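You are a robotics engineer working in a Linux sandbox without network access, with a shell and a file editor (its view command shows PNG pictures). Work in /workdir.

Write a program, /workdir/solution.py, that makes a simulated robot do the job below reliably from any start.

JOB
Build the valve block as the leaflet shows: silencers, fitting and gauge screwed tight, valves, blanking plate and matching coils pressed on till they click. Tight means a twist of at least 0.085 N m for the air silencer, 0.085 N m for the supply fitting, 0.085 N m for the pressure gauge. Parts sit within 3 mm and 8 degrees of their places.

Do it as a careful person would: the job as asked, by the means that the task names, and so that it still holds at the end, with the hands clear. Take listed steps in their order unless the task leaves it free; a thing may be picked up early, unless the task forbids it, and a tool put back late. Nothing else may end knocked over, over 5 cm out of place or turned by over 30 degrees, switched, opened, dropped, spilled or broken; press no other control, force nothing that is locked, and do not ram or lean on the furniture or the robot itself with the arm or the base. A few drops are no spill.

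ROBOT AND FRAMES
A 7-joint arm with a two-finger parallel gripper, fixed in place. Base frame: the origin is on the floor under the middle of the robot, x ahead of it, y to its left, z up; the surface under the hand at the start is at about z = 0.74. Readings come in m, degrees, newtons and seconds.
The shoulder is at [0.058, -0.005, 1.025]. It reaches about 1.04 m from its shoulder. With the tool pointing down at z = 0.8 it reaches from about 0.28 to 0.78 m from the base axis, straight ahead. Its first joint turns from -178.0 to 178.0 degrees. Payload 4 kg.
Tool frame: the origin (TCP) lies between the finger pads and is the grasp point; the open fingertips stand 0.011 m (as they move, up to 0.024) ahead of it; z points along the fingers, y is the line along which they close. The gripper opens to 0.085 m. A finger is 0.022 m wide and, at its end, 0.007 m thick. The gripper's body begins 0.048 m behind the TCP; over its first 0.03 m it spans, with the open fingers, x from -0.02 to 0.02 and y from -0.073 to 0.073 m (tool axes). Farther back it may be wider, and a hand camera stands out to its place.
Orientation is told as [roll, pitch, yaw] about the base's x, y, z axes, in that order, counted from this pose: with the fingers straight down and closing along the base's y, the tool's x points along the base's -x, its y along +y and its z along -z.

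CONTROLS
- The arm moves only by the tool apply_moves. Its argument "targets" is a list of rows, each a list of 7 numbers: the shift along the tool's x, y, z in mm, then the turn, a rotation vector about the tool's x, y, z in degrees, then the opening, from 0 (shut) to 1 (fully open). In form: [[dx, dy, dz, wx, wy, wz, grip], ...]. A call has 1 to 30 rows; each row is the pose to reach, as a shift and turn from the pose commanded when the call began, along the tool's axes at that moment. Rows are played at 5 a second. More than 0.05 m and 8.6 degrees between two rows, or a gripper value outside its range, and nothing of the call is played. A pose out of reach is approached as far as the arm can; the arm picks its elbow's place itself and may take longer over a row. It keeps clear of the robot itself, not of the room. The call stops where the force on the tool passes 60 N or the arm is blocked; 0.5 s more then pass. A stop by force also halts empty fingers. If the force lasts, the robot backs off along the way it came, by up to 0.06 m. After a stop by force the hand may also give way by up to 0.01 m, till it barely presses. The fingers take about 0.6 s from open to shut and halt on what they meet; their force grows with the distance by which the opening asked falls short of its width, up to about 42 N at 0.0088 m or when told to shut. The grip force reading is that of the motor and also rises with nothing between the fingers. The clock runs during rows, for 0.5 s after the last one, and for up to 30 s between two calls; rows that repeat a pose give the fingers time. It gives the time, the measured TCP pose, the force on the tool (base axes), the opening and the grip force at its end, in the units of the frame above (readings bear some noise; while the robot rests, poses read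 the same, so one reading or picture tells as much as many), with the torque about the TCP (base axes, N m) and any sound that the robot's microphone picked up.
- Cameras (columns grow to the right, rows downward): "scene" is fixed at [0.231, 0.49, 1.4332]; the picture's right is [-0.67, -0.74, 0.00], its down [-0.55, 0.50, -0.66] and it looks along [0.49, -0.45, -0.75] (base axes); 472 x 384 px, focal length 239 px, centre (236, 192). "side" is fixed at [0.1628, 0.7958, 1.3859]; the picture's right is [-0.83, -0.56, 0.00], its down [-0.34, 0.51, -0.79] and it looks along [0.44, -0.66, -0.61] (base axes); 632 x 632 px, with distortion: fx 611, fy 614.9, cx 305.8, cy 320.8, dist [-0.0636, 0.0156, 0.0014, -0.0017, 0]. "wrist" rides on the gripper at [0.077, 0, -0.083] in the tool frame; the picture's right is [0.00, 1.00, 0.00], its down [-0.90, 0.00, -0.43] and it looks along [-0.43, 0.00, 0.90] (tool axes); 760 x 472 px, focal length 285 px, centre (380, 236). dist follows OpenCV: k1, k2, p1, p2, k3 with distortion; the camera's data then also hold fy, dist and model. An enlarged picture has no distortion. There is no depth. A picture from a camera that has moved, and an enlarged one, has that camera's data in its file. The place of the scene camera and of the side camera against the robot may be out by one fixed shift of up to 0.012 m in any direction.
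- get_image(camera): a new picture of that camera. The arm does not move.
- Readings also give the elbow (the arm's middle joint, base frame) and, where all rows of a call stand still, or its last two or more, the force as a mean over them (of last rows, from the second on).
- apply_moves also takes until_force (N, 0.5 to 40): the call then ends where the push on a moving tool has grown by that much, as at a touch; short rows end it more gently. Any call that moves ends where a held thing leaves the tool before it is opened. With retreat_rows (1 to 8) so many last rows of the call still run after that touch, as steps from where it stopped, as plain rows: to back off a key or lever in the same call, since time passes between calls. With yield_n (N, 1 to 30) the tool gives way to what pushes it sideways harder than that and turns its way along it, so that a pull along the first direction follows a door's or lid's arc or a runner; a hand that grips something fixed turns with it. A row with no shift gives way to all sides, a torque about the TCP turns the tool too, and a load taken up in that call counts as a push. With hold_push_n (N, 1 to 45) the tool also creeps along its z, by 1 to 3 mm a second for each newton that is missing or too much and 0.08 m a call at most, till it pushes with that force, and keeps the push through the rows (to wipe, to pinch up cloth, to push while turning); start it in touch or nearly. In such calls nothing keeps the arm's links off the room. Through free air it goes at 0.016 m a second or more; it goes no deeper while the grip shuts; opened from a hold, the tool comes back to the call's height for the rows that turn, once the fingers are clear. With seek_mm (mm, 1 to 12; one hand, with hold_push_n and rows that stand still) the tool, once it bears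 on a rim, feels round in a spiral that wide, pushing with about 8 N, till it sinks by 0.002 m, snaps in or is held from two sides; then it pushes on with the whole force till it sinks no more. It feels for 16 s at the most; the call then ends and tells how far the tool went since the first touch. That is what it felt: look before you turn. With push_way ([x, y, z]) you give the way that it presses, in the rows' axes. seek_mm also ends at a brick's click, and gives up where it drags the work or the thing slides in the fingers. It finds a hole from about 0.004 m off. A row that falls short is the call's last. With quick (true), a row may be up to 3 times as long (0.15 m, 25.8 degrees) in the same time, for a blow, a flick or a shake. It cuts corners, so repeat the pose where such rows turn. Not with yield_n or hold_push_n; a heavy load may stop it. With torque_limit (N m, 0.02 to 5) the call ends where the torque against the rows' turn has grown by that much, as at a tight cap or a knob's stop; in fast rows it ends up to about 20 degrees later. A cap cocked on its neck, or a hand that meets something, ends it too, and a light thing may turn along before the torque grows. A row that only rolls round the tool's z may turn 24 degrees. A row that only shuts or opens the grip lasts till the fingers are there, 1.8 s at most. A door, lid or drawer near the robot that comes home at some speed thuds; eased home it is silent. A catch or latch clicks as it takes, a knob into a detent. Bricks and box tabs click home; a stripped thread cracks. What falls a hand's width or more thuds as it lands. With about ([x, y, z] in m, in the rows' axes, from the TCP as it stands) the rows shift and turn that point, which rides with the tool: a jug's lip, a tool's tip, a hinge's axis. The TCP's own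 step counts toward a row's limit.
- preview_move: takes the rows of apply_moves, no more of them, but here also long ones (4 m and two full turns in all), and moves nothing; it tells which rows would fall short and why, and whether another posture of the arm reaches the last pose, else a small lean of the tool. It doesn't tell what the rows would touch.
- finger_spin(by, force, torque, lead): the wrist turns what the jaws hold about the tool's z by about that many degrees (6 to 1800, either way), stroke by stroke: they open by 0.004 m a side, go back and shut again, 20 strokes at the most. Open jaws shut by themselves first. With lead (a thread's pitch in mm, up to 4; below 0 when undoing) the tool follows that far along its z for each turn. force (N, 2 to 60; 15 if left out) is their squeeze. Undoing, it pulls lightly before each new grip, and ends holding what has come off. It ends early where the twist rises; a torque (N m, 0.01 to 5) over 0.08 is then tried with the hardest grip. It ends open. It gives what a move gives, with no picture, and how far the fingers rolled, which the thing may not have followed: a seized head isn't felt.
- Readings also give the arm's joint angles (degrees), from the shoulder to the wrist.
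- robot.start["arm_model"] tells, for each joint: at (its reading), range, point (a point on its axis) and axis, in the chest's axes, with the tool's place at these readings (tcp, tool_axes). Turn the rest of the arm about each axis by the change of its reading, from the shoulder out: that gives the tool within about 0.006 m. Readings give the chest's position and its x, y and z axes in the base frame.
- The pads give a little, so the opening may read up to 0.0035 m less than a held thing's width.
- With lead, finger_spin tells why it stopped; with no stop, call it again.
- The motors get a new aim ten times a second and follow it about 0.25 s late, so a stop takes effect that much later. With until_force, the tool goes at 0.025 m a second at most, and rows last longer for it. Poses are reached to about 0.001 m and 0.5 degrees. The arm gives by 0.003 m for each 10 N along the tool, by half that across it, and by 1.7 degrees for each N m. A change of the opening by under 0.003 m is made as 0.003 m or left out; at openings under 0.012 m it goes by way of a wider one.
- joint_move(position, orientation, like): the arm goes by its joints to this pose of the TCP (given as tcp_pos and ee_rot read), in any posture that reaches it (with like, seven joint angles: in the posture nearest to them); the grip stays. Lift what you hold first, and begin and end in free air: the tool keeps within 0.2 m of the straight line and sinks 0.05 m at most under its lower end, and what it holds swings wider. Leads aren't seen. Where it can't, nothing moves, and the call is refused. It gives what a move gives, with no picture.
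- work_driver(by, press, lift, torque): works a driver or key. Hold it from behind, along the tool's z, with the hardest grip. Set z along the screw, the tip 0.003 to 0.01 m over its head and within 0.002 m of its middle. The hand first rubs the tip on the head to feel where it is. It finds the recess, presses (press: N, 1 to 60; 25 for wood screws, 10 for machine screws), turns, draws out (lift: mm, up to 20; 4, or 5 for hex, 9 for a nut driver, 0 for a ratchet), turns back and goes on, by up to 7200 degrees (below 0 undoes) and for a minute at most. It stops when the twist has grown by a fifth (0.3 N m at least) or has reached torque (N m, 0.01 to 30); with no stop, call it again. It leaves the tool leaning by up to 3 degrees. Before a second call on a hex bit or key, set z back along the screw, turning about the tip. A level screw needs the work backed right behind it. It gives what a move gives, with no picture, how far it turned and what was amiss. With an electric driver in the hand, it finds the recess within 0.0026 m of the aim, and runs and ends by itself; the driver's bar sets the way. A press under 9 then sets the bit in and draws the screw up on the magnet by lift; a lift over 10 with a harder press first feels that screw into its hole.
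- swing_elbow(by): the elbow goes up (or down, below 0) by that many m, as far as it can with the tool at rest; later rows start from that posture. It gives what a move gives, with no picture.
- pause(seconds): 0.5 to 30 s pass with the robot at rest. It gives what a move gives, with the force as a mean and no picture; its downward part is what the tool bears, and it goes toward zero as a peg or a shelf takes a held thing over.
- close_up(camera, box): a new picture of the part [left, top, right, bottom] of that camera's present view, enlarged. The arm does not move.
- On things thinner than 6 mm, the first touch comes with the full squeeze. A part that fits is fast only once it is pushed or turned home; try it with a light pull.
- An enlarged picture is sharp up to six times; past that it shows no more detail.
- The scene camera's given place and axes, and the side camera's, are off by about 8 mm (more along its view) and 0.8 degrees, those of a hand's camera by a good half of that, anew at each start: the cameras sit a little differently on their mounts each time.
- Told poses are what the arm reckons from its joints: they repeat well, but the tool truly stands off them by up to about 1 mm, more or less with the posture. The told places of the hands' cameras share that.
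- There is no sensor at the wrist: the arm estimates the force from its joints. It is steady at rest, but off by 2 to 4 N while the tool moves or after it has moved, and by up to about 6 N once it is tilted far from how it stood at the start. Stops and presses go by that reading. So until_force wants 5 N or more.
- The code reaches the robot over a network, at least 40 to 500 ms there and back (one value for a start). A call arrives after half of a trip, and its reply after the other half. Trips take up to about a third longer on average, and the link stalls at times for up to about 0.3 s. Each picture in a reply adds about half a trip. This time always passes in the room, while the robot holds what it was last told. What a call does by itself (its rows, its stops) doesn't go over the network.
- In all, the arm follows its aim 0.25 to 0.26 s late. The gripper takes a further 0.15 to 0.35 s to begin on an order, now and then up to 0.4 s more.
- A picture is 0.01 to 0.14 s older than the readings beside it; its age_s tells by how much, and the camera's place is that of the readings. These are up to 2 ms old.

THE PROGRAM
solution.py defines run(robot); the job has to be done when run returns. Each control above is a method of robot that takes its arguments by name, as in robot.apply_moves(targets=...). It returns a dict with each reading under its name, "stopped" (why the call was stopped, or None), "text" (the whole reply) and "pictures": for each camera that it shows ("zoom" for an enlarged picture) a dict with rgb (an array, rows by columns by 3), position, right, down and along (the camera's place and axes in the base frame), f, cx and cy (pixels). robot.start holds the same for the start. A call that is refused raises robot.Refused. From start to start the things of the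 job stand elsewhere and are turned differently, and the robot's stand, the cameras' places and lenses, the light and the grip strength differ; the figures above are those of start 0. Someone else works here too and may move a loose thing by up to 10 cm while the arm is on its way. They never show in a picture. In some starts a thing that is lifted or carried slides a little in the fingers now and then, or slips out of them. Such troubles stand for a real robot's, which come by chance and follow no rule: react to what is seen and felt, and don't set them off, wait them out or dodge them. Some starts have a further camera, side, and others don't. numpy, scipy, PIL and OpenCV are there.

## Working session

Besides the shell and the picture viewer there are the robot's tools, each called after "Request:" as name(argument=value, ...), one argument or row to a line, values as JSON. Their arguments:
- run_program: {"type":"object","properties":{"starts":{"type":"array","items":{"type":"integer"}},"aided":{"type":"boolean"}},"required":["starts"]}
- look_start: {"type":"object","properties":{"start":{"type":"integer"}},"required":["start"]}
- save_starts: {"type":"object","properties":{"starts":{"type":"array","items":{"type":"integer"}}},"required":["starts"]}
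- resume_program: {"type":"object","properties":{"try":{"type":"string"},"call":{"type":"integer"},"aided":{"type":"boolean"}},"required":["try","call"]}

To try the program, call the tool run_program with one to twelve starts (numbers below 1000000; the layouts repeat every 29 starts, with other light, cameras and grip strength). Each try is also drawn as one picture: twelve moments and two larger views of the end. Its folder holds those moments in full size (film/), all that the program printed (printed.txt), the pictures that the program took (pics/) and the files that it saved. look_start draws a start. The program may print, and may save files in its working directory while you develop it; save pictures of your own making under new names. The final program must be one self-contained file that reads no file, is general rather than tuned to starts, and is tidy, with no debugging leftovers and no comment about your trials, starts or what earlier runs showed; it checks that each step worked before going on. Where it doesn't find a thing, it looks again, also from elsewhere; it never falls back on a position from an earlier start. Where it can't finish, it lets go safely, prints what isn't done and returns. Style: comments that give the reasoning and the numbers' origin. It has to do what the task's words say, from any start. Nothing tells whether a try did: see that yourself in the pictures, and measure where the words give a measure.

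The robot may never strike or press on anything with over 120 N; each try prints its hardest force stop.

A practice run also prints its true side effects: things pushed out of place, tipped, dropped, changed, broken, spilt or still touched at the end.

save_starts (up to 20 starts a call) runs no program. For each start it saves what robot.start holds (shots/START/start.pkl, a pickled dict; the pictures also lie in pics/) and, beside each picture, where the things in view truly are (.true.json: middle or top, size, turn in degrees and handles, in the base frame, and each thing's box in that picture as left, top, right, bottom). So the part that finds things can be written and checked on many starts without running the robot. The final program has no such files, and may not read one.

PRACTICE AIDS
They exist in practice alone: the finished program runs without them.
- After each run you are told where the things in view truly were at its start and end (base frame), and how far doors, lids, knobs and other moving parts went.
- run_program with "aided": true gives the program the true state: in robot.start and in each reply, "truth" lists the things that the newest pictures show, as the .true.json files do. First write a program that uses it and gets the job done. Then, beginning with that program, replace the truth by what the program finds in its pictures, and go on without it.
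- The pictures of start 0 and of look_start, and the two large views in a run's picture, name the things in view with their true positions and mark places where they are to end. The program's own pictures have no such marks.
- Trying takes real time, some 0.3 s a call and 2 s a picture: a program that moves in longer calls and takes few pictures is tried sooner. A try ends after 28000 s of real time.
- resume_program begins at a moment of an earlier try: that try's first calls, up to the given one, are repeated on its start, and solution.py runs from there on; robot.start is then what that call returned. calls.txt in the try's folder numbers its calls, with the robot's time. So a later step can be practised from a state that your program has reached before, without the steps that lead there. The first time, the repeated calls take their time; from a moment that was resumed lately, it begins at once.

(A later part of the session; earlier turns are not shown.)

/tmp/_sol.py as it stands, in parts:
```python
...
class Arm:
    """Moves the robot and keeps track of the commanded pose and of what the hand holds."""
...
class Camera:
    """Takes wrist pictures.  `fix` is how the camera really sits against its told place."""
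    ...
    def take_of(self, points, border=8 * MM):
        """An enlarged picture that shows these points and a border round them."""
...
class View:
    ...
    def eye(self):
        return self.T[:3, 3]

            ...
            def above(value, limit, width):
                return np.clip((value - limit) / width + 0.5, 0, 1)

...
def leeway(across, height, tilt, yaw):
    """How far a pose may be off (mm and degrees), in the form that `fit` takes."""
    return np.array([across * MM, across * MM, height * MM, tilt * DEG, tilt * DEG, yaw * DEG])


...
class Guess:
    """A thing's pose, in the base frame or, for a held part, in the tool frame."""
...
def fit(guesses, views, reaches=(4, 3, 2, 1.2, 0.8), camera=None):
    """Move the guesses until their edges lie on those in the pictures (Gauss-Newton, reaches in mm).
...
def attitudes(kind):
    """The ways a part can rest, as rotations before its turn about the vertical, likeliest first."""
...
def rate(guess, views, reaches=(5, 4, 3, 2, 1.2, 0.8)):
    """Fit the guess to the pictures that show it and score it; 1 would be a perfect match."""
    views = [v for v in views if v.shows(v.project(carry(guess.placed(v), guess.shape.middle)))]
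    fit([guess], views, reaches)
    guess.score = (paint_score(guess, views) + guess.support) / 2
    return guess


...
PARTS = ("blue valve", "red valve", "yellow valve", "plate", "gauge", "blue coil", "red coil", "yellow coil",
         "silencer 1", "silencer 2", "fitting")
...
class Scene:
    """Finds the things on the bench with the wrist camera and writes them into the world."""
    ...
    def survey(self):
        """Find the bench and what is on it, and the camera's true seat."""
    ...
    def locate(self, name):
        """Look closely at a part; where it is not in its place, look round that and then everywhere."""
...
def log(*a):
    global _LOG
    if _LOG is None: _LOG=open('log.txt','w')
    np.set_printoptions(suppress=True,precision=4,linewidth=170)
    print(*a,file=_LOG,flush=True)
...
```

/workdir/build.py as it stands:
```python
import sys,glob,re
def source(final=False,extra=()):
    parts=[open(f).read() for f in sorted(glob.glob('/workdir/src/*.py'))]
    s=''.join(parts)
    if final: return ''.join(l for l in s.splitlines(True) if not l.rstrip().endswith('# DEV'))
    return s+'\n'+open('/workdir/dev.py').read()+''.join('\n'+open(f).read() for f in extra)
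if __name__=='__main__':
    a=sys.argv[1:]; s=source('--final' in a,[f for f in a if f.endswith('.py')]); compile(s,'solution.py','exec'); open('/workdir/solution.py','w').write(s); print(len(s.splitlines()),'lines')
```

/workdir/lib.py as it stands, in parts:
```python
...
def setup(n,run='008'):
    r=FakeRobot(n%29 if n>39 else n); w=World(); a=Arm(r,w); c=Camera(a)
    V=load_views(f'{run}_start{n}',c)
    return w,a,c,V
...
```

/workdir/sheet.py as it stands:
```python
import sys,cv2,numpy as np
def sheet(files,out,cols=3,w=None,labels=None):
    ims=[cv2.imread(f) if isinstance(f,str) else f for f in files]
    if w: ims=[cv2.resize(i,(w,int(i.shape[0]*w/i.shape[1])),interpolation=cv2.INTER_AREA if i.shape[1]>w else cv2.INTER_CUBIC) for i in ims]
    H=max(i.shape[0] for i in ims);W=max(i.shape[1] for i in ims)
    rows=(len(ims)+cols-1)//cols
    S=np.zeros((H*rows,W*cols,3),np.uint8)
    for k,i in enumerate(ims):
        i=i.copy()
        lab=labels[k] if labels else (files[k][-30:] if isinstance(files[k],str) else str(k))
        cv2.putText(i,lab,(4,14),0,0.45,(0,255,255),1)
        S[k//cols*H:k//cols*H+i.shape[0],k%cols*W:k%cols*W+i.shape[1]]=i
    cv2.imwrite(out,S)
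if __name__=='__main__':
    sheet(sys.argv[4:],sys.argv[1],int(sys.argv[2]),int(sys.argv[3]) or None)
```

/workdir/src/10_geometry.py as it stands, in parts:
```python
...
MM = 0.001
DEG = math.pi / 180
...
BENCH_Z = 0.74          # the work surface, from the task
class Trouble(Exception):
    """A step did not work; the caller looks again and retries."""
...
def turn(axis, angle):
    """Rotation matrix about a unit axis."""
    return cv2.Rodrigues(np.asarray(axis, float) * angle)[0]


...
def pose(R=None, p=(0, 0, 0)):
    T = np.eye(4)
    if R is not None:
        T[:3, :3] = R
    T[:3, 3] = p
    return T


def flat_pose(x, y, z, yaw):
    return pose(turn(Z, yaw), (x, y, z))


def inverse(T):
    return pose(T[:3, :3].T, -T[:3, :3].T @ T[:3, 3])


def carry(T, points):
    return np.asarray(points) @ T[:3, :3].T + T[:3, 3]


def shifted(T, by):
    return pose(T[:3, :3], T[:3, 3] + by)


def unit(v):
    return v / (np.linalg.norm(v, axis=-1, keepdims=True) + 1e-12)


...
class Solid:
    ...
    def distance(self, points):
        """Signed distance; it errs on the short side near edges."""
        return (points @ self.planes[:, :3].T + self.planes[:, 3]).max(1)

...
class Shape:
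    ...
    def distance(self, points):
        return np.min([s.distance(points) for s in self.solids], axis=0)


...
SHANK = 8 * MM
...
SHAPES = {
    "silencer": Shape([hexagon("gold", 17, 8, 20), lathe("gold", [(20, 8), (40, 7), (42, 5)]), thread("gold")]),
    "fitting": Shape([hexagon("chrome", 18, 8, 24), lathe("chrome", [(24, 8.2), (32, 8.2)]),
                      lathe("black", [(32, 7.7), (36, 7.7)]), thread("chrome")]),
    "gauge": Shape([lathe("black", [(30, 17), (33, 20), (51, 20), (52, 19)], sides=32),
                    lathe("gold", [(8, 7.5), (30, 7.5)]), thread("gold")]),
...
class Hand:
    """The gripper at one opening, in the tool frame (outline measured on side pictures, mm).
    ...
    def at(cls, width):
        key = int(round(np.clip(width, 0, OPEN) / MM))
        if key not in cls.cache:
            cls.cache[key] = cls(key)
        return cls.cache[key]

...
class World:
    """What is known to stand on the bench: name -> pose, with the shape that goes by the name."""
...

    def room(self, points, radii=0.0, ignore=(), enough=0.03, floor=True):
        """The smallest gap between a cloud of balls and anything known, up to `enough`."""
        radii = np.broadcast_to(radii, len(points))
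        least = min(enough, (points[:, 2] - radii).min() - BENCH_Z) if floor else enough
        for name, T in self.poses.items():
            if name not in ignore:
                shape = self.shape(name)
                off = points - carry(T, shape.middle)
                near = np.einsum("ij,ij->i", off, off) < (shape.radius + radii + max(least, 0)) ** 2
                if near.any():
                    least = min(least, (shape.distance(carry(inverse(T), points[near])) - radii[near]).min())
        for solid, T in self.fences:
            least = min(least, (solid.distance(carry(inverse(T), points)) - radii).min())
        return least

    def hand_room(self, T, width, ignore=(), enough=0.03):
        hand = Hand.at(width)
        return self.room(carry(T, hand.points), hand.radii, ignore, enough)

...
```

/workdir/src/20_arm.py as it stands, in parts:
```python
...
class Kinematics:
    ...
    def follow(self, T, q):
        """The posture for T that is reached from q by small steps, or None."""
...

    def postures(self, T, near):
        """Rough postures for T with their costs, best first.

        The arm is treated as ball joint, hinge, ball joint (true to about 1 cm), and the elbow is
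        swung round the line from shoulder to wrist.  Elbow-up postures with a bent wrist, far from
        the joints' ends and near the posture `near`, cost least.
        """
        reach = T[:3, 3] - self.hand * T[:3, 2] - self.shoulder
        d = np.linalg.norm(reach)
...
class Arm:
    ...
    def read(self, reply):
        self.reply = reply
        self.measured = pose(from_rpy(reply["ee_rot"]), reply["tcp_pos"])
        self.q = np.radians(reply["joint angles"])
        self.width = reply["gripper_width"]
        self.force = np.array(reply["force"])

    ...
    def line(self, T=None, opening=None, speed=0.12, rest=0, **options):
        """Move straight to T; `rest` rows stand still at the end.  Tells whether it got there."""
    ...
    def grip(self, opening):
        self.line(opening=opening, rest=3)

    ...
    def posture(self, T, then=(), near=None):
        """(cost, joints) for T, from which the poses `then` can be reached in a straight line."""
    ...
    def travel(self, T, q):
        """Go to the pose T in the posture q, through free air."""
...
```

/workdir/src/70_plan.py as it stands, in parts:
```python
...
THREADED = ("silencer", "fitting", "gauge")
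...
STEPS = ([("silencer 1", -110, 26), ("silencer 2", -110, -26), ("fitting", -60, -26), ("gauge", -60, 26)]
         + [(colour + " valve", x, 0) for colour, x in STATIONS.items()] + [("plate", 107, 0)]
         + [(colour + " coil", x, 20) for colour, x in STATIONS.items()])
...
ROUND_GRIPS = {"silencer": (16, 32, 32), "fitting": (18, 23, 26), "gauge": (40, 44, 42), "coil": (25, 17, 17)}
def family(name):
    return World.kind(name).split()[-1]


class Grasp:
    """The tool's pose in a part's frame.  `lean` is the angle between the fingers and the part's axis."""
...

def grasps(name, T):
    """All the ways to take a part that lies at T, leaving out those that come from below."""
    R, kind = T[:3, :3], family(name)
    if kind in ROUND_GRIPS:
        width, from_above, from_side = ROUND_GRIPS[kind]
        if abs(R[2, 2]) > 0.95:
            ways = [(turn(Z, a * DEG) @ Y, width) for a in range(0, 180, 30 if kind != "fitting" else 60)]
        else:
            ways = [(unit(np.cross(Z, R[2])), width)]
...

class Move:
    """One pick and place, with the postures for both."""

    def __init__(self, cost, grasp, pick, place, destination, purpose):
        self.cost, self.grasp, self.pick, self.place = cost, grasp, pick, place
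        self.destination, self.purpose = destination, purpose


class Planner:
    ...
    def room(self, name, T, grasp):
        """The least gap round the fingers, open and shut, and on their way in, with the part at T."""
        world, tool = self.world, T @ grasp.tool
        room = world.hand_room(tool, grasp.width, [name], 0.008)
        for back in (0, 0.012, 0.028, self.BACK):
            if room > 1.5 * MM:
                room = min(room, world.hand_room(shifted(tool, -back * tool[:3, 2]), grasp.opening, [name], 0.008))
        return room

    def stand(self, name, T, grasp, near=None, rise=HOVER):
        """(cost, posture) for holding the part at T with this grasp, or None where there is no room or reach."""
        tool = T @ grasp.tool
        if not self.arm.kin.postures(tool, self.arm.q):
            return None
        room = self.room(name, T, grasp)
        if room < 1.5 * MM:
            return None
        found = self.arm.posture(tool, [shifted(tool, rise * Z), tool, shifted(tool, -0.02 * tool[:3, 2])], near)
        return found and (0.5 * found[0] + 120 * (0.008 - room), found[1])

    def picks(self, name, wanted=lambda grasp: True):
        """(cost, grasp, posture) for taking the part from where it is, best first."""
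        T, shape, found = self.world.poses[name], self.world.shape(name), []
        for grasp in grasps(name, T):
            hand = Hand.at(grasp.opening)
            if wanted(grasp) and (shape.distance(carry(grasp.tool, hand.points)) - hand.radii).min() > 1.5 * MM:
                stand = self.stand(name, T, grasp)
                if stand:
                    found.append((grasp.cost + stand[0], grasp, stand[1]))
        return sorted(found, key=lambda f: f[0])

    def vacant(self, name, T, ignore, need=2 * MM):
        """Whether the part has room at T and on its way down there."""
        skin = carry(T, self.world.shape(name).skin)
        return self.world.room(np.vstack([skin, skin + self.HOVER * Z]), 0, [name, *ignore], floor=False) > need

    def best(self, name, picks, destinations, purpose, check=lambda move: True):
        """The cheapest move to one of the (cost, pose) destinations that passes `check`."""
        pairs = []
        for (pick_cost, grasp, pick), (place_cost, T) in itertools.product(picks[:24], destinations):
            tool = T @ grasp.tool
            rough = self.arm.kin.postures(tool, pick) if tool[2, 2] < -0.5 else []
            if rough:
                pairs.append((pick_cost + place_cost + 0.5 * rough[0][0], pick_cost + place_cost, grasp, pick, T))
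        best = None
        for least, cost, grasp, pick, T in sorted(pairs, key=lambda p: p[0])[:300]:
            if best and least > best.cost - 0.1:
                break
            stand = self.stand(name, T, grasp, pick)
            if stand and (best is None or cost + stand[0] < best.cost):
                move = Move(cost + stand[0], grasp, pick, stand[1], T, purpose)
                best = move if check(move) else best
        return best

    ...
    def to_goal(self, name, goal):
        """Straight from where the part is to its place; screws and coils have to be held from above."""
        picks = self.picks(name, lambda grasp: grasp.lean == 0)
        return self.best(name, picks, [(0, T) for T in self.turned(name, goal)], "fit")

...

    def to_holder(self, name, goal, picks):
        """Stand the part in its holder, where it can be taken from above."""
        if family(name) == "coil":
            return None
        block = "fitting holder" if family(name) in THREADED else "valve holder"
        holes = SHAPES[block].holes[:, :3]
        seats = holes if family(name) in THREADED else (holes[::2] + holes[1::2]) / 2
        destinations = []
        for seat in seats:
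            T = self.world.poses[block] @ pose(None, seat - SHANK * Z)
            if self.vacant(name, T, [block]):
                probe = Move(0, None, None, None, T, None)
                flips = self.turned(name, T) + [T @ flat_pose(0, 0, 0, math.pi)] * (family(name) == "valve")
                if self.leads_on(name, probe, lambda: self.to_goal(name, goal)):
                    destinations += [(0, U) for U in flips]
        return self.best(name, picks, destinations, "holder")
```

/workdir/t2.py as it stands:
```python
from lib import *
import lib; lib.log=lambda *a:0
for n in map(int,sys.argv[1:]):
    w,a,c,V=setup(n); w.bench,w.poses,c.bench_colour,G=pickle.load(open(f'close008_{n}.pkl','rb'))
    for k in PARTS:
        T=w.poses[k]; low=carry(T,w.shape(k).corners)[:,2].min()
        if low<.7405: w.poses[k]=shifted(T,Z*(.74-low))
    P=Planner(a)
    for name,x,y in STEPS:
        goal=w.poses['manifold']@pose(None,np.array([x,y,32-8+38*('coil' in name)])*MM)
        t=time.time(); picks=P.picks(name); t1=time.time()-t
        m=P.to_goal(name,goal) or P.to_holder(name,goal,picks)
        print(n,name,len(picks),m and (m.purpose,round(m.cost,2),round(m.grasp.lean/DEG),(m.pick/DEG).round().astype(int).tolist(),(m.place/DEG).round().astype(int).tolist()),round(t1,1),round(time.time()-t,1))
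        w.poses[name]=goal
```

```bash
cd /workdir && python3 - <<'EOF'
s=open('src/70_plan.py').read()
a=s.index('def grasps('); b=s.index('class Move:')
s=s[:a]+'''def grasps(name, T, leans):
    """The ways to take a part that lies at T: for each direction a list of grasps, deepest first."""
    R, kind = T[:3, :3], family(name)
    if kind in ROUND_GRIPS:
        width, from_above, from_side = ROUND_GRIPS[kind]
        if abs(R[2, 2]) > 0.95:
            ways = [(turn(Z, a * DEG) @ Y, width, 0 * Y) for a in range(0, 180, 30 if kind != "fitting" else 60)]
        else:
            ways = [(unit(np.cross(Z, R[2])), width, 0 * Y)]
    else:
        from_above = from_side = 27 if kind == "valve" else 21
        ways = [(X, 20, 0 * Y), (Y, 76, 0 * Y)]
    for (closing, width, spot), lean, sign, flip in itertools.product(ways, leans, (1, -1), (1, -1)):
        approach, axial = turn(closing, sign * lean * DEG) @ -Z, lean in (0, 180)
        if approach @ R[2] < -0.49 and not (axial and sign < 0):        # no flatter than 30 degrees
            middle = spot + Z * ((from_side if lean else from_above) - 10 * math.cos(lean * DEG))
            cost = 0.6 * (1 + approach @ R[2]) + 0.2 * (width > 70)
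            yield [Grasp(middle + unit(approach * [1, 1, 0]) * depth * (not axial), approach, flip * closing, width, lean,
                         cost + 0.04 * (6 - depth)) for depth in ((6,) if axial else (6, 3, 1, -0.5, -2, -3))]
    if kind in ("valve", "plate") and abs(R[2, 0]) > 0.8 and 90 in leans:       # lying flat: by top and bottom, between the pegs
        height, approach = (30 if kind == "valve" else 16), -X * np.sign(R[2, 0])
        for flip in (1, -1):
            yield [Grasp(Z * (8 + height / 2) + approach * 6 - Y * 1, approach, flip * Z, height, 90, 0.5)]


'''+s[b:]
a=s.index('    def picks('); b=s.index('    def vacant(')
s=s[:a]+'''    def picks(self, name, leans):
        """(cost, grasp, posture) for taking the part from where it is, best first."""
        T, shape, found = self.world.poses[name], self.world.shape(name), []
        for depths in grasps(name, T, leans):
            for grasp in depths:
                hand = Hand.at(grasp.opening)
                if (self.world.hand_room(T @ grasp.tool, grasp.width, list(self.world.poses)) > 2 * MM
                        and (shape.distance(carry(grasp.tool, hand.points)) - hand.radii).min() > 1.5 * MM):
                    stand = self.stand(name, T, grasp)
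                    if stand:
                        found.append((grasp.cost + stand[0], grasp, stand[1]))
                        break
        return sorted(found, key=lambda f: f[0])

'''+s[b:]
s=s.replace("picks = self.picks(name, lambda grasp: grasp.lean == 0)","picks = self.picks(name, [0])")
s=s.replace("itertools.product(picks[:24], destinations)","itertools.product(picks, destinations)").replace("if tool[2, 2] < -0.5 else","if tool[2, 2] < -0.49 else")
s=s.replace("def to_holder(self, name, goal, picks):","def to_holder(self, name, goal):").replace('''        return self.best(name, picks, destinations, "holder")''','''        return self.best(name, self.picks(name, (0, 15, 30, 38, 45, 52, 60)), destinations, "holder")''')
s=s.replace('''        room = world.hand_room(tool, grasp.width, [name], 0.008)
        for back in (0, 0.012, 0.028, self.BACK):
            if room > 1.5 * MM:
                room = min(room, world.hand_room(shifted(tool, -back * tool[:3, 2]), grasp.opening, [name], 0.008))''','''        room = world.hand_room(tool, grasp.width, [name], 0.008, floor=False)
        for back in (0, 0.012, 0.028, self.BACK):
            if room > 1.5 * MM:
                room = min(room, world.hand_room(shifted(tool, -back * tool[:3, 2]), grasp.opening, [name], 0.008, floor=False))''')
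s=s.replace('''        if not self.arm.kin.postures(tool, self.arm.q):
            return None
''','''        if self.world.hand_room(tool, grasp.width, list(self.world.poses)) < 2 * MM or not self.arm.kin.postures(tool, self.arm.q):
            return None
''')
s=s.replace('''                if (self.world.hand_room(T @ grasp.tool, grasp.width, list(self.world.poses)) > 2 * MM
                        and (shape.distance(carry(grasp.tool, hand.points)) - hand.radii).min() > 1.5 * MM):
                    stand = self.stand(name, T, grasp)
                    if stand:
                        found.append((grasp.cost + stand[0], grasp, stand[1]))
                        break
''','''                stand = self.stand(name, T, grasp)
                if stand and (shape.distance(carry(grasp.tool, hand.points)) - hand.radii).min() > 1.5 * MM:
                    found.append((grasp.cost + stand[0], grasp, stand[1]))
                    break
''')
open('src/70_plan.py','w').write(s)
s=open('src/10_geometry.py').read()
s=s.replace('''ignore=(), enough=0.03):
        hand = Hand.at(width)
        return self.room(carry(T, hand.points), hand.radii, ignore, enough)''','''ignore=(), enough=0.03, floor=True):
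        hand = Hand.at(width)
        return self.room(carry(T, hand.points), hand.radii, ignore, enough, floor)''')
open('src/10_geometry.py','w').write(s)
s=open('t2.py').read()
s=s.replace("picks=P.picks(name);","picks=P.picks(name,(0,30,45,60));").replace(",goal,picks)",",goal)").replace("round(m.cost,2)","round(float(m.cost),2)")
open('t2.py','w').write(s)
EOF
python3 t2.py 0 3 10
```

```text
0 silencer 1 4 ('holder', 1.03, 60, [58, 57, 18, 80, 28, 36, -93], [68, 75, 15, 54, 50, 68, 59]) 0.1 0.5
0 silencer 2 0 None 0.0 0.3
0 fitting 0 None 0.1 0.6
0 gauge 0 None 0.1 0.4
0 blue valve 0 None 0.1 0.4
0 red valve 3 ('holder', 1.79, 52, [-40, 59, 0, 94, -77, 51, -35], [-20, 73, 0, 52, -48, 83, 129]) 0.0 0.4
0 yellow valve 5 ('holder', 1.49, 60, [-2, 67, 16, 54, -38, 34, -142], [21, 75, 15, 58, 44, 74, -128]) 0.1 0.4
0 plate 0 None 0.2 1.0
0 blue coil 57 ('fit', 0.35, 0, [-7, 46, 0, 94, 0, 40, -122], [19, 48, 0, 74, 0, 58, -124]) 0.7 1.0
0 red coil 45 ('fit', 0.4, 0, [3, 43, 0, 100, 1, 37, -116], [21, 53, 0, 64, 0, 64, -125]) 0.9 1.2
0 yellow coil 47 ('fit', 0.38, 0, [2, 48, 0, 88, 0, 44, -120], [23, 58, 0, 52, 0, 70, -127]) 0.6 0.9
3 silencer 1 0 None 0.0 1.0
3 silencer 2 3 ('holder', 0.97, 60, [17, 57, 0, 79, -51, 25, -99], [46, 57, 0, 115, -51, -55, 7]) 0.0 1.2
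3 fitting 0 None 0.0 2.0
3 gauge 5 ('holder', 0.7, 60, [39, 68, 16, 50, 10, 42, -53], [63, 71, 16, 63, 41, 78, 49]) 0.0 1.5
3 blue valve 14 ('fit', 0.86, 0, [-15, 54, 0, 73, 2, 54, -31], [3, 52, 0, 73, 0, 55, -93]) 0.2 0.3
3 red valve 20 ('fit', 0.65, 0, [-23, 47, 0, 89, 3, 42, 16], [-1, 52, 0, 73, 0, 55, -89]) 0.2 0.3
3 yellow valve 4 ('holder', 1.71, 60, [-15, 52, -19, 98, -23, 39, -62], [10, 67, 16, 79, 59, 56, -136]) 0.1 0.4
3 plate 16 ('fit', 1.18, 0, [-10, 42, 0, 104, -4, 36, -25], [-9, 53, 0, 71, 0, 55, -82]) 0.3 0.4
3 blue coil 49 ('fit', 0.33, 0, [-42, 58, 0, 64, 0, 57, -133], [3, 52, 0, 65, 0, 63, -123]) 0.4 0.7
3 red coil 20 None 0.3 0.3
3 yellow coil 0 None 0.0 0.0
10 silencer 1 4 ('holder', 1.29, 60, [37, 56, 18, 84, 27, 45, -111], [-9, 70, -16, 70, -55, 59, -50]) 0.0 1.2
10 silencer 2 0 None 0.0 0.8
10 fitting 2 ('holder', 1.54, 60, [7, 71, 0, 42, -3, 97, -5], [18, 59, 0, 107, 14, -47, -4]) 0.0 1.8
10 gauge 4 ('holder', 0.7, 60, [16, 57, 0, 77, 37, 57, -121], [26, 61, -17, 99, -51, -54, -150]) 0.1 1.1
10 blue valve 5 ('holder', 1.57, 60, [-44, 58, 0, 75, -41, 48, -72], [10, 78, 15, 47, 48, 72, -119]) 0.1 0.4
10 red valve 6 ('holder', 2.04, 45, [-8, 71, 16, 45, 14, 60, -83], [2, 72, 16, 50, 35, 61, 75]) 0.1 0.7
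10 yellow valve 5 ('holder', 1.65, 60, [32, 63, 0, 63, 26, 73, 45], [10, 78, 15, 47, 48, 72, -119]) 0.1 0.6
10 plate 5 None 0.1 0.7
10 blue coil 56 ('fit', 0.43, 0, [-10, 48, 0, 88, 1, 45, -119], [6, 67, 0, 31, 0, 82, -125]) 0.6 0.9
10 red coil 48 ('fit', 0.41, 0, [-24, 53, 0, 75, 0, 52, -122], [2, 67, 0, 33, 0, 81, -122]) 0.9 1.2
10 yellow coil 59 ('fit', 0.42, 0, [-18, 50, 0, 84, 0, 46, -132], [-1, 66, 0, 33, 0, 81, -118]) 0.6 0.9
```

```bash
cd /workdir && python3 - <<'EOF'
s=open('src/70_plan.py').read()
s=s.replace("cost = 0.6 * (1 + approach @ R[2]) + 0.2 * (width > 70)","cost = 0.2 * (width > 70)")
a=s.index('class Move:')
s=s[:a]+'''class Move:
    """One pick and place, with the postures for both."""

    def __init__(self, cost, grasp, pick, place, destination, block):
        self.cost, self.grasp, self.pick, self.place = cost, grasp, pick, place
        self.destination, self.block = destination, block       # `block` is what takes the part; None is the bench


class Planner:
    BACK = 45 * MM      # the straight way in and out along the fingers
    HOVER = 16 * MM     # the straight way down to a place
    ROOM = 2 * MM       # the least gap round the hand: the arm's 1 mm and as much for the pictures

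    def __init__(self, arm):
        self.arm, self.world = arm, arm.world

    def room(self, name, tool, grasp):
        """The least gap round the fingers, shut, open and on their way in; the bench only has to be cleared."""
        world = self.world
        if world.hand_room(tool, grasp.width, list(world.poses)) < self.ROOM:
            return 0
        room = world.hand_room(tool, grasp.width, [name], 0.008, floor=False)
        for back in (0, 0.012, 0.028, self.BACK):
            if room > self.ROOM:
                room = min(room, world.hand_room(shifted(tool, -back * tool[:3, 2]), grasp.opening, [name], 0.008, floor=False))
        return room

    def stand(self, name, T, depths, near=None):
        """(cost, grasps, posture) for holding the part at T by the deepest grasp that has room, or None."""
        if not self.arm.kin.postures(T @ depths[0].tool, self.arm.q):
            return None
        for k, grasp in enumerate(depths):
            tool = T @ grasp.tool
            room = self.room(name, tool, grasp)
            if room > self.ROOM:
                found = self.arm.posture(tool, [shifted(tool, 0.6 * self.HOVER * Z)], near)
                return found and (0.5 * found[0] + 100 * (0.008 - room) + 2 * (1 + tool[2, 2]) ** 2, depths[k:], found[1])
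        return None

    def picks(self, name, leans):
        """(cost, grasps, posture) for each way to take the part from where it is, best first."""
        T, shape, found = self.world.poses[name], self.world.shape(name), []
        for depths in grasps(name, T, leans):
            hand = Hand.at(depths[0].opening)
            if (shape.distance(carry(depths[0].tool, hand.points)) - hand.radii).min() > self.ROOM:
                found.append(self.stand(name, T, depths))
        return sorted(filter(None, found), key=lambda f: f[0] + f[1][0].cost)

    def vacant(self, name, T, ignore):
        """Whether the part has room at T and on its way down there."""
        skin = carry(T, self.world.shape(name).skin)
        return self.world.room(np.vstack([skin, skin + self.HOVER * Z]), 0, [name, *ignore], floor=False) > self.ROOM

    def best(self, name, picks, destinations, block, check=lambda T: True):
        """The cheapest move to one of the (cost, pose) destinations that passes `check`, or None."""
        pairs, best, checked = [], None, {}
        for (pick_cost, depths, pick), (place_cost, T) in itertools.product(picks[:40], destinations):
            tool = T @ depths[0].tool
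            rough = self.arm.kin.postures(tool, pick) if tool[2, 2] < -0.49 else []
            if rough:
                cost = pick_cost + place_cost
                pairs.append((cost + depths[0].cost + 0.5 * rough[0][0] + 2 * (1 + tool[2, 2]) ** 2, cost, depths, pick, T))
        for least, cost, depths, pick, T in sorted(pairs, key=lambda p: p[0])[:300]:
            if best and least > best.cost - 0.1:
                break
            stand = self.stand(name, T, depths, pick) if checked.get(id(T), True) else None
            if stand and (best is None or cost + stand[0] + stand[1][0].cost < best.cost):
                checked[id(T)] = checked.get(id(T)) or check(T)
                if checked[id(T)]:
                    best = Move(cost + stand[0] + stand[1][0].cost, stand[1][0], pick, stand[2], T, block)
        return best

    def supposing(self, name, T, step):
        """What `step` gives if the part lay at T."""
        before, self.world.poses[name] = self.world.poses[name], T
        try:
            return step()
        finally:
            self.world.poses[name] = before

    @staticmethod
    def turned(name, T):
        """A place with all the turns about its axis that make no difference to the part."""
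        step = {"valve": 360, "plate": 180}.get(family(name), 30)
        return [T @ flat_pose(0, 0, 0, a * DEG) for a in range(0, 360, step)]

    def to_goal(self, name, goal, block):
        """Straight from where the part is to its place, held from above."""
        return self.best(name, self.picks(name, [0]), [(0, T) for T in self.turned(name, goal)], block)

    def to_holder(self, name, then):
        """Stand the part in its holder, so that the step `then` becomes possible."""
        if family(name) == "coil":
            return None
        block = "fitting holder" if family(name) in THREADED else "valve holder"
        holes = SHAPES[block].holes[:, :3]
        picks, destinations = self.picks(name, (0, 15, 30, 38, 45, 52, 60)), []
        for seat in (holes if family(name) in THREADED else (holes[::2] + holes[1::2]) / 2) if picks else ():
            for yaw in (0, math.pi) if family(name) == "valve" else (0,):
                T = self.world.poses[block] @ flat_pose(*(seat - SHANK * Z), yaw)
                onward = self.vacant(name, T, [block]) and self.supposing(name, T, then)
                if onward:
                    destinations += [(onward.cost, U) for U in self.turned(name, T)]
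        return self.best(name, picks, destinations, block)

    def free_spots(self, name, count=3):
        """Roomy places on the bench, well in from its edge and at an easy reach."""
        world, spots = self.world, []
        for point in carry(world.bench, [(x, y, 0.012) for x in np.arange(-0.48, 0.49, 0.02) for y in np.arange(-0.2, 0.1, 0.02)]):
            out = np.linalg.norm((point - self.arm.kin.shoulder)[:2])
            room = world.room(point[None], 0, [name], 0.09, floor=False)
            edge = 0.25 + carry(inverse(world.bench), point)[1]
            if room > 0.6 * world.shape(name).radius + 0.012:
                spots.append((12 * (0.09 - room) + 6 * max(0, out - 0.58) + 6 * max(0, 0.09 - edge)
                              + 0.6 * np.linalg.norm(point - world.middle(name)), point))
        kept = []
        for cost, point in sorted(spots, key=lambda s: s[0]):
            if len(kept) < count and all(np.linalg.norm(point - other) > 0.07 for _, other in kept):
                kept.append((cost, point))
        return kept

    def to_bench(self, name, then, spots=3):
        """Lay the part down elsewhere, turned so that the step `then` becomes possible."""
        shape, kind, R = self.world.shape(name), family(name), self.world.poses[name][:3, :3]
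        picks, destinations = self.picks(name, (0, 30, 45, 60, 75, 90, 105, 120, 135, 150, 180)), []
        for attitude in lying_ways(name, R) if picks else ():
            height = BENCH_Z - ((shape.corners - shape.middle) @ attitude[2]).min()
            for (cost, point), yaw in itertools.product(self.free_spots(name, spots), np.arange(0, 360, 30) * DEG):
                turned = turn(Z, yaw) @ attitude
                T = pose(turned, np.r_[point[:2], height] - turned @ shape.middle)
                if self.vacant(name, T, []):
                    onward = self.supposing(name, T, lambda: self.picks(name, (0, 45)))
                    destinations.append((cost + (onward[0][0] if onward else 2), T))
        return self.best(name, picks, destinations, None, lambda T: bool(self.supposing(name, T, then)))


def lying_ways(name, R):
    """Steady ways to rest on the bench that a part at R can be brought to by tilting it."""
    kind = family(name)
    if kind in ("valve", "plate"):
        return [turn(Y, a * DEG) for a in (90, -90)]
    rolls = [np.eye(3)] if kind != "coil" and abs(R[2, 2]) > 0.95 else []
    rolls = rolls or [turn(Z, math.pi / 2 - math.atan2(R[2, 1], R[2, 0]))]
    lying = [attitudes(World.kind(name))[kind == "coil"] @ roll for roll in rolls]
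    return [np.eye(3)] + lying * bool(R[2, 2] < -0.5) if kind == "coil" else lying
'''
open('src/70_plan.py','w').write(s)

s=open('src/20_arm.py').read()
s=s.replace('''    def postures(self, T, near):''','''    def reach(self, T, q):
        """(pose, posture) for T near q; at the end of the arm's reach the tool leans a little toward the robot."""
        axis = unit(np.cross(T[:3, 3] - self.shoulder, Z))
        for lean in (0, 1.5, 3, 5, 8, 13, 20):
            leaning = pose(turn(axis, lean * DEG) @ T[:3, :3], T[:3, 3])
            found = self.follow(leaning, q)
            if found is not None:
                return leaning, found
        raise Trouble("out of reach")

    def postures(self, T, near):''')
open('src/20_arm.py','w').write(s)
EOF
cat > t2.py <<'EOF'
from lib import *
import lib; lib.log=lambda *a:0
for n in map(int,sys.argv[1:]):
    w,a,c,V=setup(n); w.bench,w.poses,c.bench_colour,G=pickle.load(open(f'close008_{n}.pkl','rb'))
    for k in PARTS:
        T=w.poses[k]
        if 'coil' in k: T=flat_pose(*T[:2,3],.74,0)
        low=carry(T,w.shape(k).corners)[:,2].min()
        w.poses[k]=shifted(T,Z*(.74-low)) if low<.7415 else T
    P=Planner(a)
    for name,x,y in STEPS:
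        goal=w.poses['manifold']@pose(None,np.array([x,y,32-8+38*('coil' in name)])*MM)
        direct=lambda: P.to_goal(name,goal,'manifold'); upright=lambda: direct() or P.to_holder(name,direct)
        t=time.time(); out=[]
        for k in range(4):
            m=upright() or P.to_bench(name,upright)
            if not m: out.append('NONE'); break
            out.append(f'{m.block} {m.cost:.1f} {m.grasp.lean/DEG:.0f} dq{np.abs(m.pick-m.place).max()/DEG:.0f}'); w.poses[name]=m.destination
            if m.block=='manifold': break
        print(n,name,out,round(time.time()-t,1))
        w.poses[name]=goal
EOF
python3 t2.py 0 3 10
```

```text
0 silencer 1 ['fitting holder 1.8 60 dq152', 'manifold 0.4 0 dq62'] 0.8
0 silencer 2 ['None 1.9 120 dq93', 'fitting holder 1.6 45 dq74', 'manifold 0.4 0 dq55'] 2.1
0 fitting ['None 1.0 90 dq117', 'fitting holder 2.6 45 dq86', 'manifold 0.9 0 dq46'] 3.4
0 gauge ['None 1.1 105 dq49', 'fitting holder 1.3 38 dq69', 'manifold 0.3 0 dq52'] 2.7
0 blue valve ['None 1.1 90 dq53', 'valve holder 2.3 45 dq172', 'manifold 0.5 0 dq120'] 3.5
0 red valve ['valve holder 2.6 52 dq164', 'manifold 0.5 0 dq118'] 0.5
0 yellow valve ['valve holder 2.4 52 dq103', 'manifold 0.6 0 dq68'] 0.7
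0 plate ['NONE'] 0.5
0 blue coil ['manifold 0.3 0 dq27'] 0.4
0 red coil ['manifold 0.4 0 dq36'] 0.3
0 yellow coil ['manifold 0.3 0 dq36'] 0.3
3 silencer 1 ['NONE'] 0.1
3 silencer 2 ['fitting holder 1.6 60 dq105', 'manifold 0.2 0 dq12'] 1.6
3 fitting ['None 1.7 90 dq31', 'fitting holder 2.5 52 dq177', 'manifold 0.8 0 dq22'] 7.4
3 gauge ['fitting holder 1.2 52 dq125', 'manifold 0.2 0 dq15'] 1.8
3 blue valve ['manifold 0.9 0 dq62'] 0.1
3 red valve ['manifold 0.6 0 dq106'] 0.1
3 yellow valve ['valve holder 2.7 60 dq83', 'manifold 0.6 0 dq158'] 0.7
3 plate ['manifold 1.1 0 dq57'] 0.1
3 blue coil ['manifold 0.3 0 dq45'] 0.2
3 red coil ['None 0.8 30 dq83', 'manifold 0.3 0 dq38'] 11.5
3 yellow coil ['manifold 0.4 0 dq30'] 0.2
10 silencer 1 ['fitting holder 2.0 52 dq185', 'manifold 0.3 0 dq10'] 1.3
10 silencer 2 ['None 1.5 105 dq73', 'fitting holder 1.5 52 dq191', 'manifold 0.2 0 dq11'] 3.7
10 fitting ['fitting holder 2.8 60 dq153', 'manifold 0.8 0 dq15'] 1.8
10 gauge ['fitting holder 1.4 60 dq162', 'manifold 0.2 0 dq24'] 1.4
10 blue valve ['valve holder 2.5 52 dq103', 'manifold 0.6 0 dq164'] 0.7
10 red valve ['valve holder 2.6 38 dq165', 'manifold 0.6 0 dq167'] 0.8
10 yellow valve ['valve holder 2.5 45 dq207', 'manifold 0.7 0 dq160'] 0.7
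10 plate ['NONE'] 2.2
10 blue coil ['manifold 0.4 0 dq59'] 0.3
10 red coil ['manifold 0.4 0 dq42'] 0.3
10 yellow coil ['manifold 0.4 0 dq51'] 0.3
```

```bash
cd /workdir && python3 - <<'EOF'
s=open('src/70_plan.py').read()
a=s.index('    def room(self, name, tool, grasp):'); b=s.index('    def stand(')
s=s[:a]+'''    def room(self, name, tool, grasp):
        """The least gap round the fingers, shut, open and on their way in, and the opening for that.

        They open by 6 mm a side, or by 3.5 mm where it is tight.  The bench only has to be cleared.
        """
        world, options = self.world, [(0, grasp.opening)]
        if world.hand_room(tool, grasp.width, list(world.poses)) > self.ROOM:
            shut = world.hand_room(tool, grasp.width, [name], 0.008, floor=False)
            for opening in (grasp.opening, grasp.width + 7 * MM):
                room = shut
                for back in (0, 0.012, 0.028, self.BACK):
                    if room > self.ROOM:
                        room = min(room, world.hand_room(shifted(tool, -back * tool[:3, 2]), opening, [name], 0.008, floor=False))
                options.append((min(room, (opening - grasp.width) / 2 + 2 * MM), opening))
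                if room > 5 * MM:
                    break
        return max(options)

'''+s[b:]
s=s.replace("room = self.room(name, tool, grasp)\n","room = self.room(name, tool, grasp)[0]\n")
open('src/70_plan.py','w').write(s)
EOF
python3 t2.py 0 3 10 5 12 21 | grep -B0 NONE
cat > src/80_hands.py <<'EOF'


# ---------------------------------------------------------------- picking and putting down

class Hands:
    """Carries out the planner's moves and checks each stage."""

    def __init__(self, scene, planner):
        self.scene, self.planner = scene, planner
        self.camera, self.arm, self.world = scene.camera, scene.arm, scene.world

    def go_near(self, T, q):
        self.arm.travel(*self.arm.kin.reach(T, q))

    def back_off(self, by, **options):
        return self.arm.line(self.arm.kin.reach(shifted(self.arm.T, by), self.arm.q)[0], **options)

    def pick(self, name, move):
        arm, world, grasp = self.arm, self.world, move.grasp
        shape, T = world.shape(name), world.poses[name]
        tool = T @ grasp.tool
        back = -Planner.BACK * tool[:3, 2]
        arm.grip(self.planner.room(name, tool, grasp)[1])
        self.go_near(shifted(tool, back), move.pick)
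        # A last look, from the very posture of the grasp: is it still there?
        guess = rate(Guess(name, T, leeway(1.5, 0.3, 0.3, 2)), [self.camera.take_of(carry(T, shape.corners))], (3, 2, 1.2, 0.8))
        log("pre-grasp", name, round(guess.score, 2), round(guess.support, 2), round(guess.seen, 2), (guess.moved / ([MM] * 3 + [DEG] * 3)).round(1))  # DEV
        if guess.score < 0.4:
            raise Trouble(f"the {name} is not where it was")
        T = world.poses[name] = guess.T
        tool = T @ grasp.tool
        arm.line(arm.kin.reach(shifted(tool, 0.5 * back), arm.q)[0])
        if not arm.line(tool, until_force=10):
            self.back_off(back)
            raise Trouble(f"the fingers met something on their way to the {name}")
        opening = arm.opening
        arm.grip(0)
        if not -5 * MM < arm.width - grasp.width < 3 * MM:
            arm.grip(opening)
            self.back_off(back)
            raise Trouble(f"the {name} was not gripped as planned")
        arm.held, arm.hold = name, inverse(grasp.tool)
        del world.poses[name]
        self.back_off(0.03 * Z, speed=0.06)

    def check_hold(self, view):
        """Measure how the part sits in the fingers; between flat pads it can slide and tip."""
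        arm = self.arm
        guess = Guess(arm.held, arm.hold, np.array([1.5 * MM, 0.5 * MM, 3 * MM, 1 * DEG, 5 * DEG, 1 * DEG]), in_hand=True)
        fit([guess], [view], (4, 3, 2, 1.2, 0.8, 0.5))
        log("hold", arm.held, round(guess.support, 2), round(guess.seen, 2), (guess.moved / ([MM] * 3 + [DEG] * 3)).round(1))  # DEV
        arm.hold = view.hold = guess.T

    def hover(self, name, move):
        """Bring the held part over its place and line it up by a picture of both.  Gives its pose there."""
        arm, world, T = self.arm, self.world, move.destination
        self.go_near(shifted(T @ inverse(arm.hold), Planner.HOVER * Z), move.place)
        shape = world.shape(name)
        view = self.camera.take_of(np.vstack([carry(arm.T @ arm.hold, shape.corners), carry(T, shape.corners)]), 0.03 if move.block else 0.005)
        self.check_hold(view)
        if move.block:
            block = Guess(move.block, world.poses[move.block], leeway(1.5, 0.2, 0.05, 0.3))
            fit([block], [view], (3, 2, 1.2, 0.8))
            log("block", move.block, round(block.support, 2), round(block.seen, 2), (block.moved / ([MM] * 3 + [DEG] * 3)).round(1))  # DEV
            T = block.T @ inverse(world.poses[move.block]) @ T
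        return T

    def let_go(self, name, T, grasp):
        arm = self.arm
        arm.grip(self.planner.room(name, arm.T, grasp)[1])
        arm.held, self.world.poses[name] = None, T
        self.back_off(-Planner.BACK * arm.T[:3, 2])

    def put(self, name, move):
        arm = self.arm
        T = self.hover(name, move)
        tool = T @ inverse(arm.hold)
        arm.line(arm.kin.reach(shifted(tool, 0.7 * Planner.HOVER * Z), arm.q)[0])
        arm.line(shifted(tool, 0.3 * MM * Z), until_force=6)
        log("put", name, "short by", (arm.measured[2, 3] - tool[2, 3]) / MM)  # DEV
        self.let_go(name, T, move.grasp)
EOF
cat > ex5.py <<'EOF'
def dump(o,fn='state.pkl'):
    _pickle.dump(o,open(fn,'wb'))
def run(robot):
    world=World(); arm=Arm(robot,world); cam=Camera(arm); scene=Scene(cam); P=Planner(arm); H=Hands(scene,P)
    scene.survey()
    for k in world.poses: log(k,world.middle(k))
    for name,x,y in [STEPS[0],STEPS[2],STEPS[3],STEPS[4]]:
        goal=world.poses['manifold']@pose(None,np.array([x,y,32-8])*MM)
        direct=lambda: P.to_goal(name,goal,'manifold'); upright=lambda: direct() or P.to_holder(name,direct)
        try:
            for k in range(3):
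                scene.locate(name); log('==',name,world.middle(name),math.acos(world.poses[name][2,2])/DEG)
                m=upright() or P.to_bench(name,upright)
                if not m or m.block=='manifold': break
                log('== move',m.block,m.cost,m.grasp.lean/DEG,m.destination[:3,3])
                H.pick(name,m); H.put(name,m)
        except Trouble as e:
            log('TROUBLE',e)
            if arm.held: break
    dump(dict(poses=world.poses,bench=world.bench,fix=cam.fix,colour=cam.bench_colour,T=arm.T,n=_N[0]))
EOF
python3 build.py ex5.py
```

```text
0 plate ['NONE'] 0.5
--
10 plate ['NONE'] 2.1
--
21 gauge ['NONE'] 0.0
1536 lines
```

Request:
run_program(
  starts=[14,26],
)

```text
start 14: the program ran to its end; ended at 130 s after 59 calls; force stops 0; side effects: none; picture: runs/009_start14/film.png
truly, at the start (base frame, m): valve manifold middle [0.586, 0.02, 0.756], turned -90.0 degrees; air silencer middle [0.47, 0.154, 0.748], turned 146.0 degrees; air silencer middle [0.423, 0.273, 0.748], turned 148.0 degrees; supply fitting middle [0.392, -0.001, 0.749], turned 96.0 degrees; pressure gauge middle [0.67, 0.31, 0.76], turned 161.0 degrees; blue valve middle [0.469, -0.41, 0.75], turned 119.0 degrees; red valve middle [0.69, -0.359, 0.75], turned 176.0 degrees; yellow valve middle [0.49, -0.179, 0.75], turned 134.0 degrees; blanking plate middle [0.463, 0.035, 0.752], turned -45.0 degrees; blue solenoid coil middle [0.428, -0.089, 0.753], turned -62.0 degrees; red solenoid coil middle [0.445, -0.324, 0.753], turned -32.0 degrees; yellow solenoid coil middle [0.494, -0.314, 0.753], turned -110.0 degrees; fitting holder middle [0.543, 0.26, 0.747], turned -90.0 degrees; valve block leaflet middle [0.761, 0.048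, 0.873], turned -88.0 degrees
truly, at the end (base frame, m): valve manifold middle [0.586, 0.02, 0.756], turned -90.0 degrees; air silencer middle [0.47, 0.154, 0.748], turned 146.0 degrees; air silencer middle [0.458, 0.204, 0.748], turned 3.0 degrees; supply fitting middle [0.392, -0.001, 0.749], turned 96.0 degrees; pressure gauge middle [0.67, 0.31, 0.76], turned 161.0 degrees; blue valve middle [0.469, -0.41, 0.75], turned 119.0 degrees; red valve middle [0.69, -0.359, 0.75], turned 176.0 degrees; yellow valve middle [0.49, -0.179, 0.75], turned 134.0 degrees; blanking plate middle [0.463, 0.035, 0.752], turned -45.0 degrees; blue solenoid coil middle [0.428, -0.089, 0.753], turned -62.0 degrees; red solenoid coil middle [0.445, -0.324, 0.753], turned -32.0 degrees; yellow solenoid coil middle [0.494, -0.314, 0.753], turned -110.0 degrees; fitting holder middle [0.543, 0.26, 0.747], turned -90.0 degrees; valve block leaflet middle [0.761, 0.048, 0.873], turned -88.0 degrees

start 26: the program ran to its end; ended at 379 s after 177 calls; force stops 0; side effects: none; picture: runs/009_start26/film.png
truly, at the start (base frame, m): valve manifold middle [0.636, 0.12, 0.756], turned -90.0 degrees; air silencer middle [0.694, 0.382, 0.748], turned 5.0 degrees; air silencer middle [0.621, 0.48, 0.748], turned -154.0 degrees; supply fitting middle [0.659, 0.282, 0.749], turned 170.0 degrees; pressure gauge middle [0.538, 0.251, 0.76], turned -47.0 degrees; blue valve middle [0.51, -0.029, 0.75], turned 107.0 degrees; red valve middle [0.508, -0.322, 0.75], turned 55.0 degrees; yellow valve middle [0.508, 0.122, 0.75], turned -157.0 degrees; blanking plate middle [0.757, -0.167, 0.752], turned 7.0 degrees; blue solenoid coil middle [0.673, -0.283, 0.753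], turned 33.0 degrees; red solenoid coil middle [0.514, -0.191, 0.753], turned 146.0 degrees; yellow solenoid coil middle [0.508, -0.125, 0.753], turned -120.0 degrees; valve holder middle [0.628, -0.145, 0.747], turned -90.0 degrees
truly, at the end (base frame, m): valve manifold middle [0.637, 0.12, 0.756], turned -90.0 degrees; air silencer middle [0.562, 0.331, 0.768], turned 33.0 degrees; air silencer middle [0.621, 0.48, 0.748], turned -154.0 degrees; supply fitting middle [0.659, 0.282, 0.749], turned 170.0 degrees; pressure gauge middle [0.538, 0.251, 0.76], turned -47.0 degrees; blue valve middle [0.627, -0.077, 0.779], turned -90.0 degrees; red valve middle [0.508, -0.322, 0.75], turned 55.0 degrees; yellow valve middle [0.508, 0.122, 0.75], turned -157.0 degrees; blanking plate middle [0.757, -0.167, 0.752], turned 7.0 degrees; blue solenoid coil middle [0.673, -0.283, 0.753], turned 33.0 degrees; red solenoid coil middle [0.514, -0.191, 0.753], turned 146.0 degrees; yellow solenoid coil middle [0.508, -0.125, 0.753], turned -120.0 degrees; valve holder middle [0.628, -0.145, 0.747], turned -90.0 degrees; valve block leaflet middle [0.818, 0.12, 0.873], turned -90.0 degrees
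```

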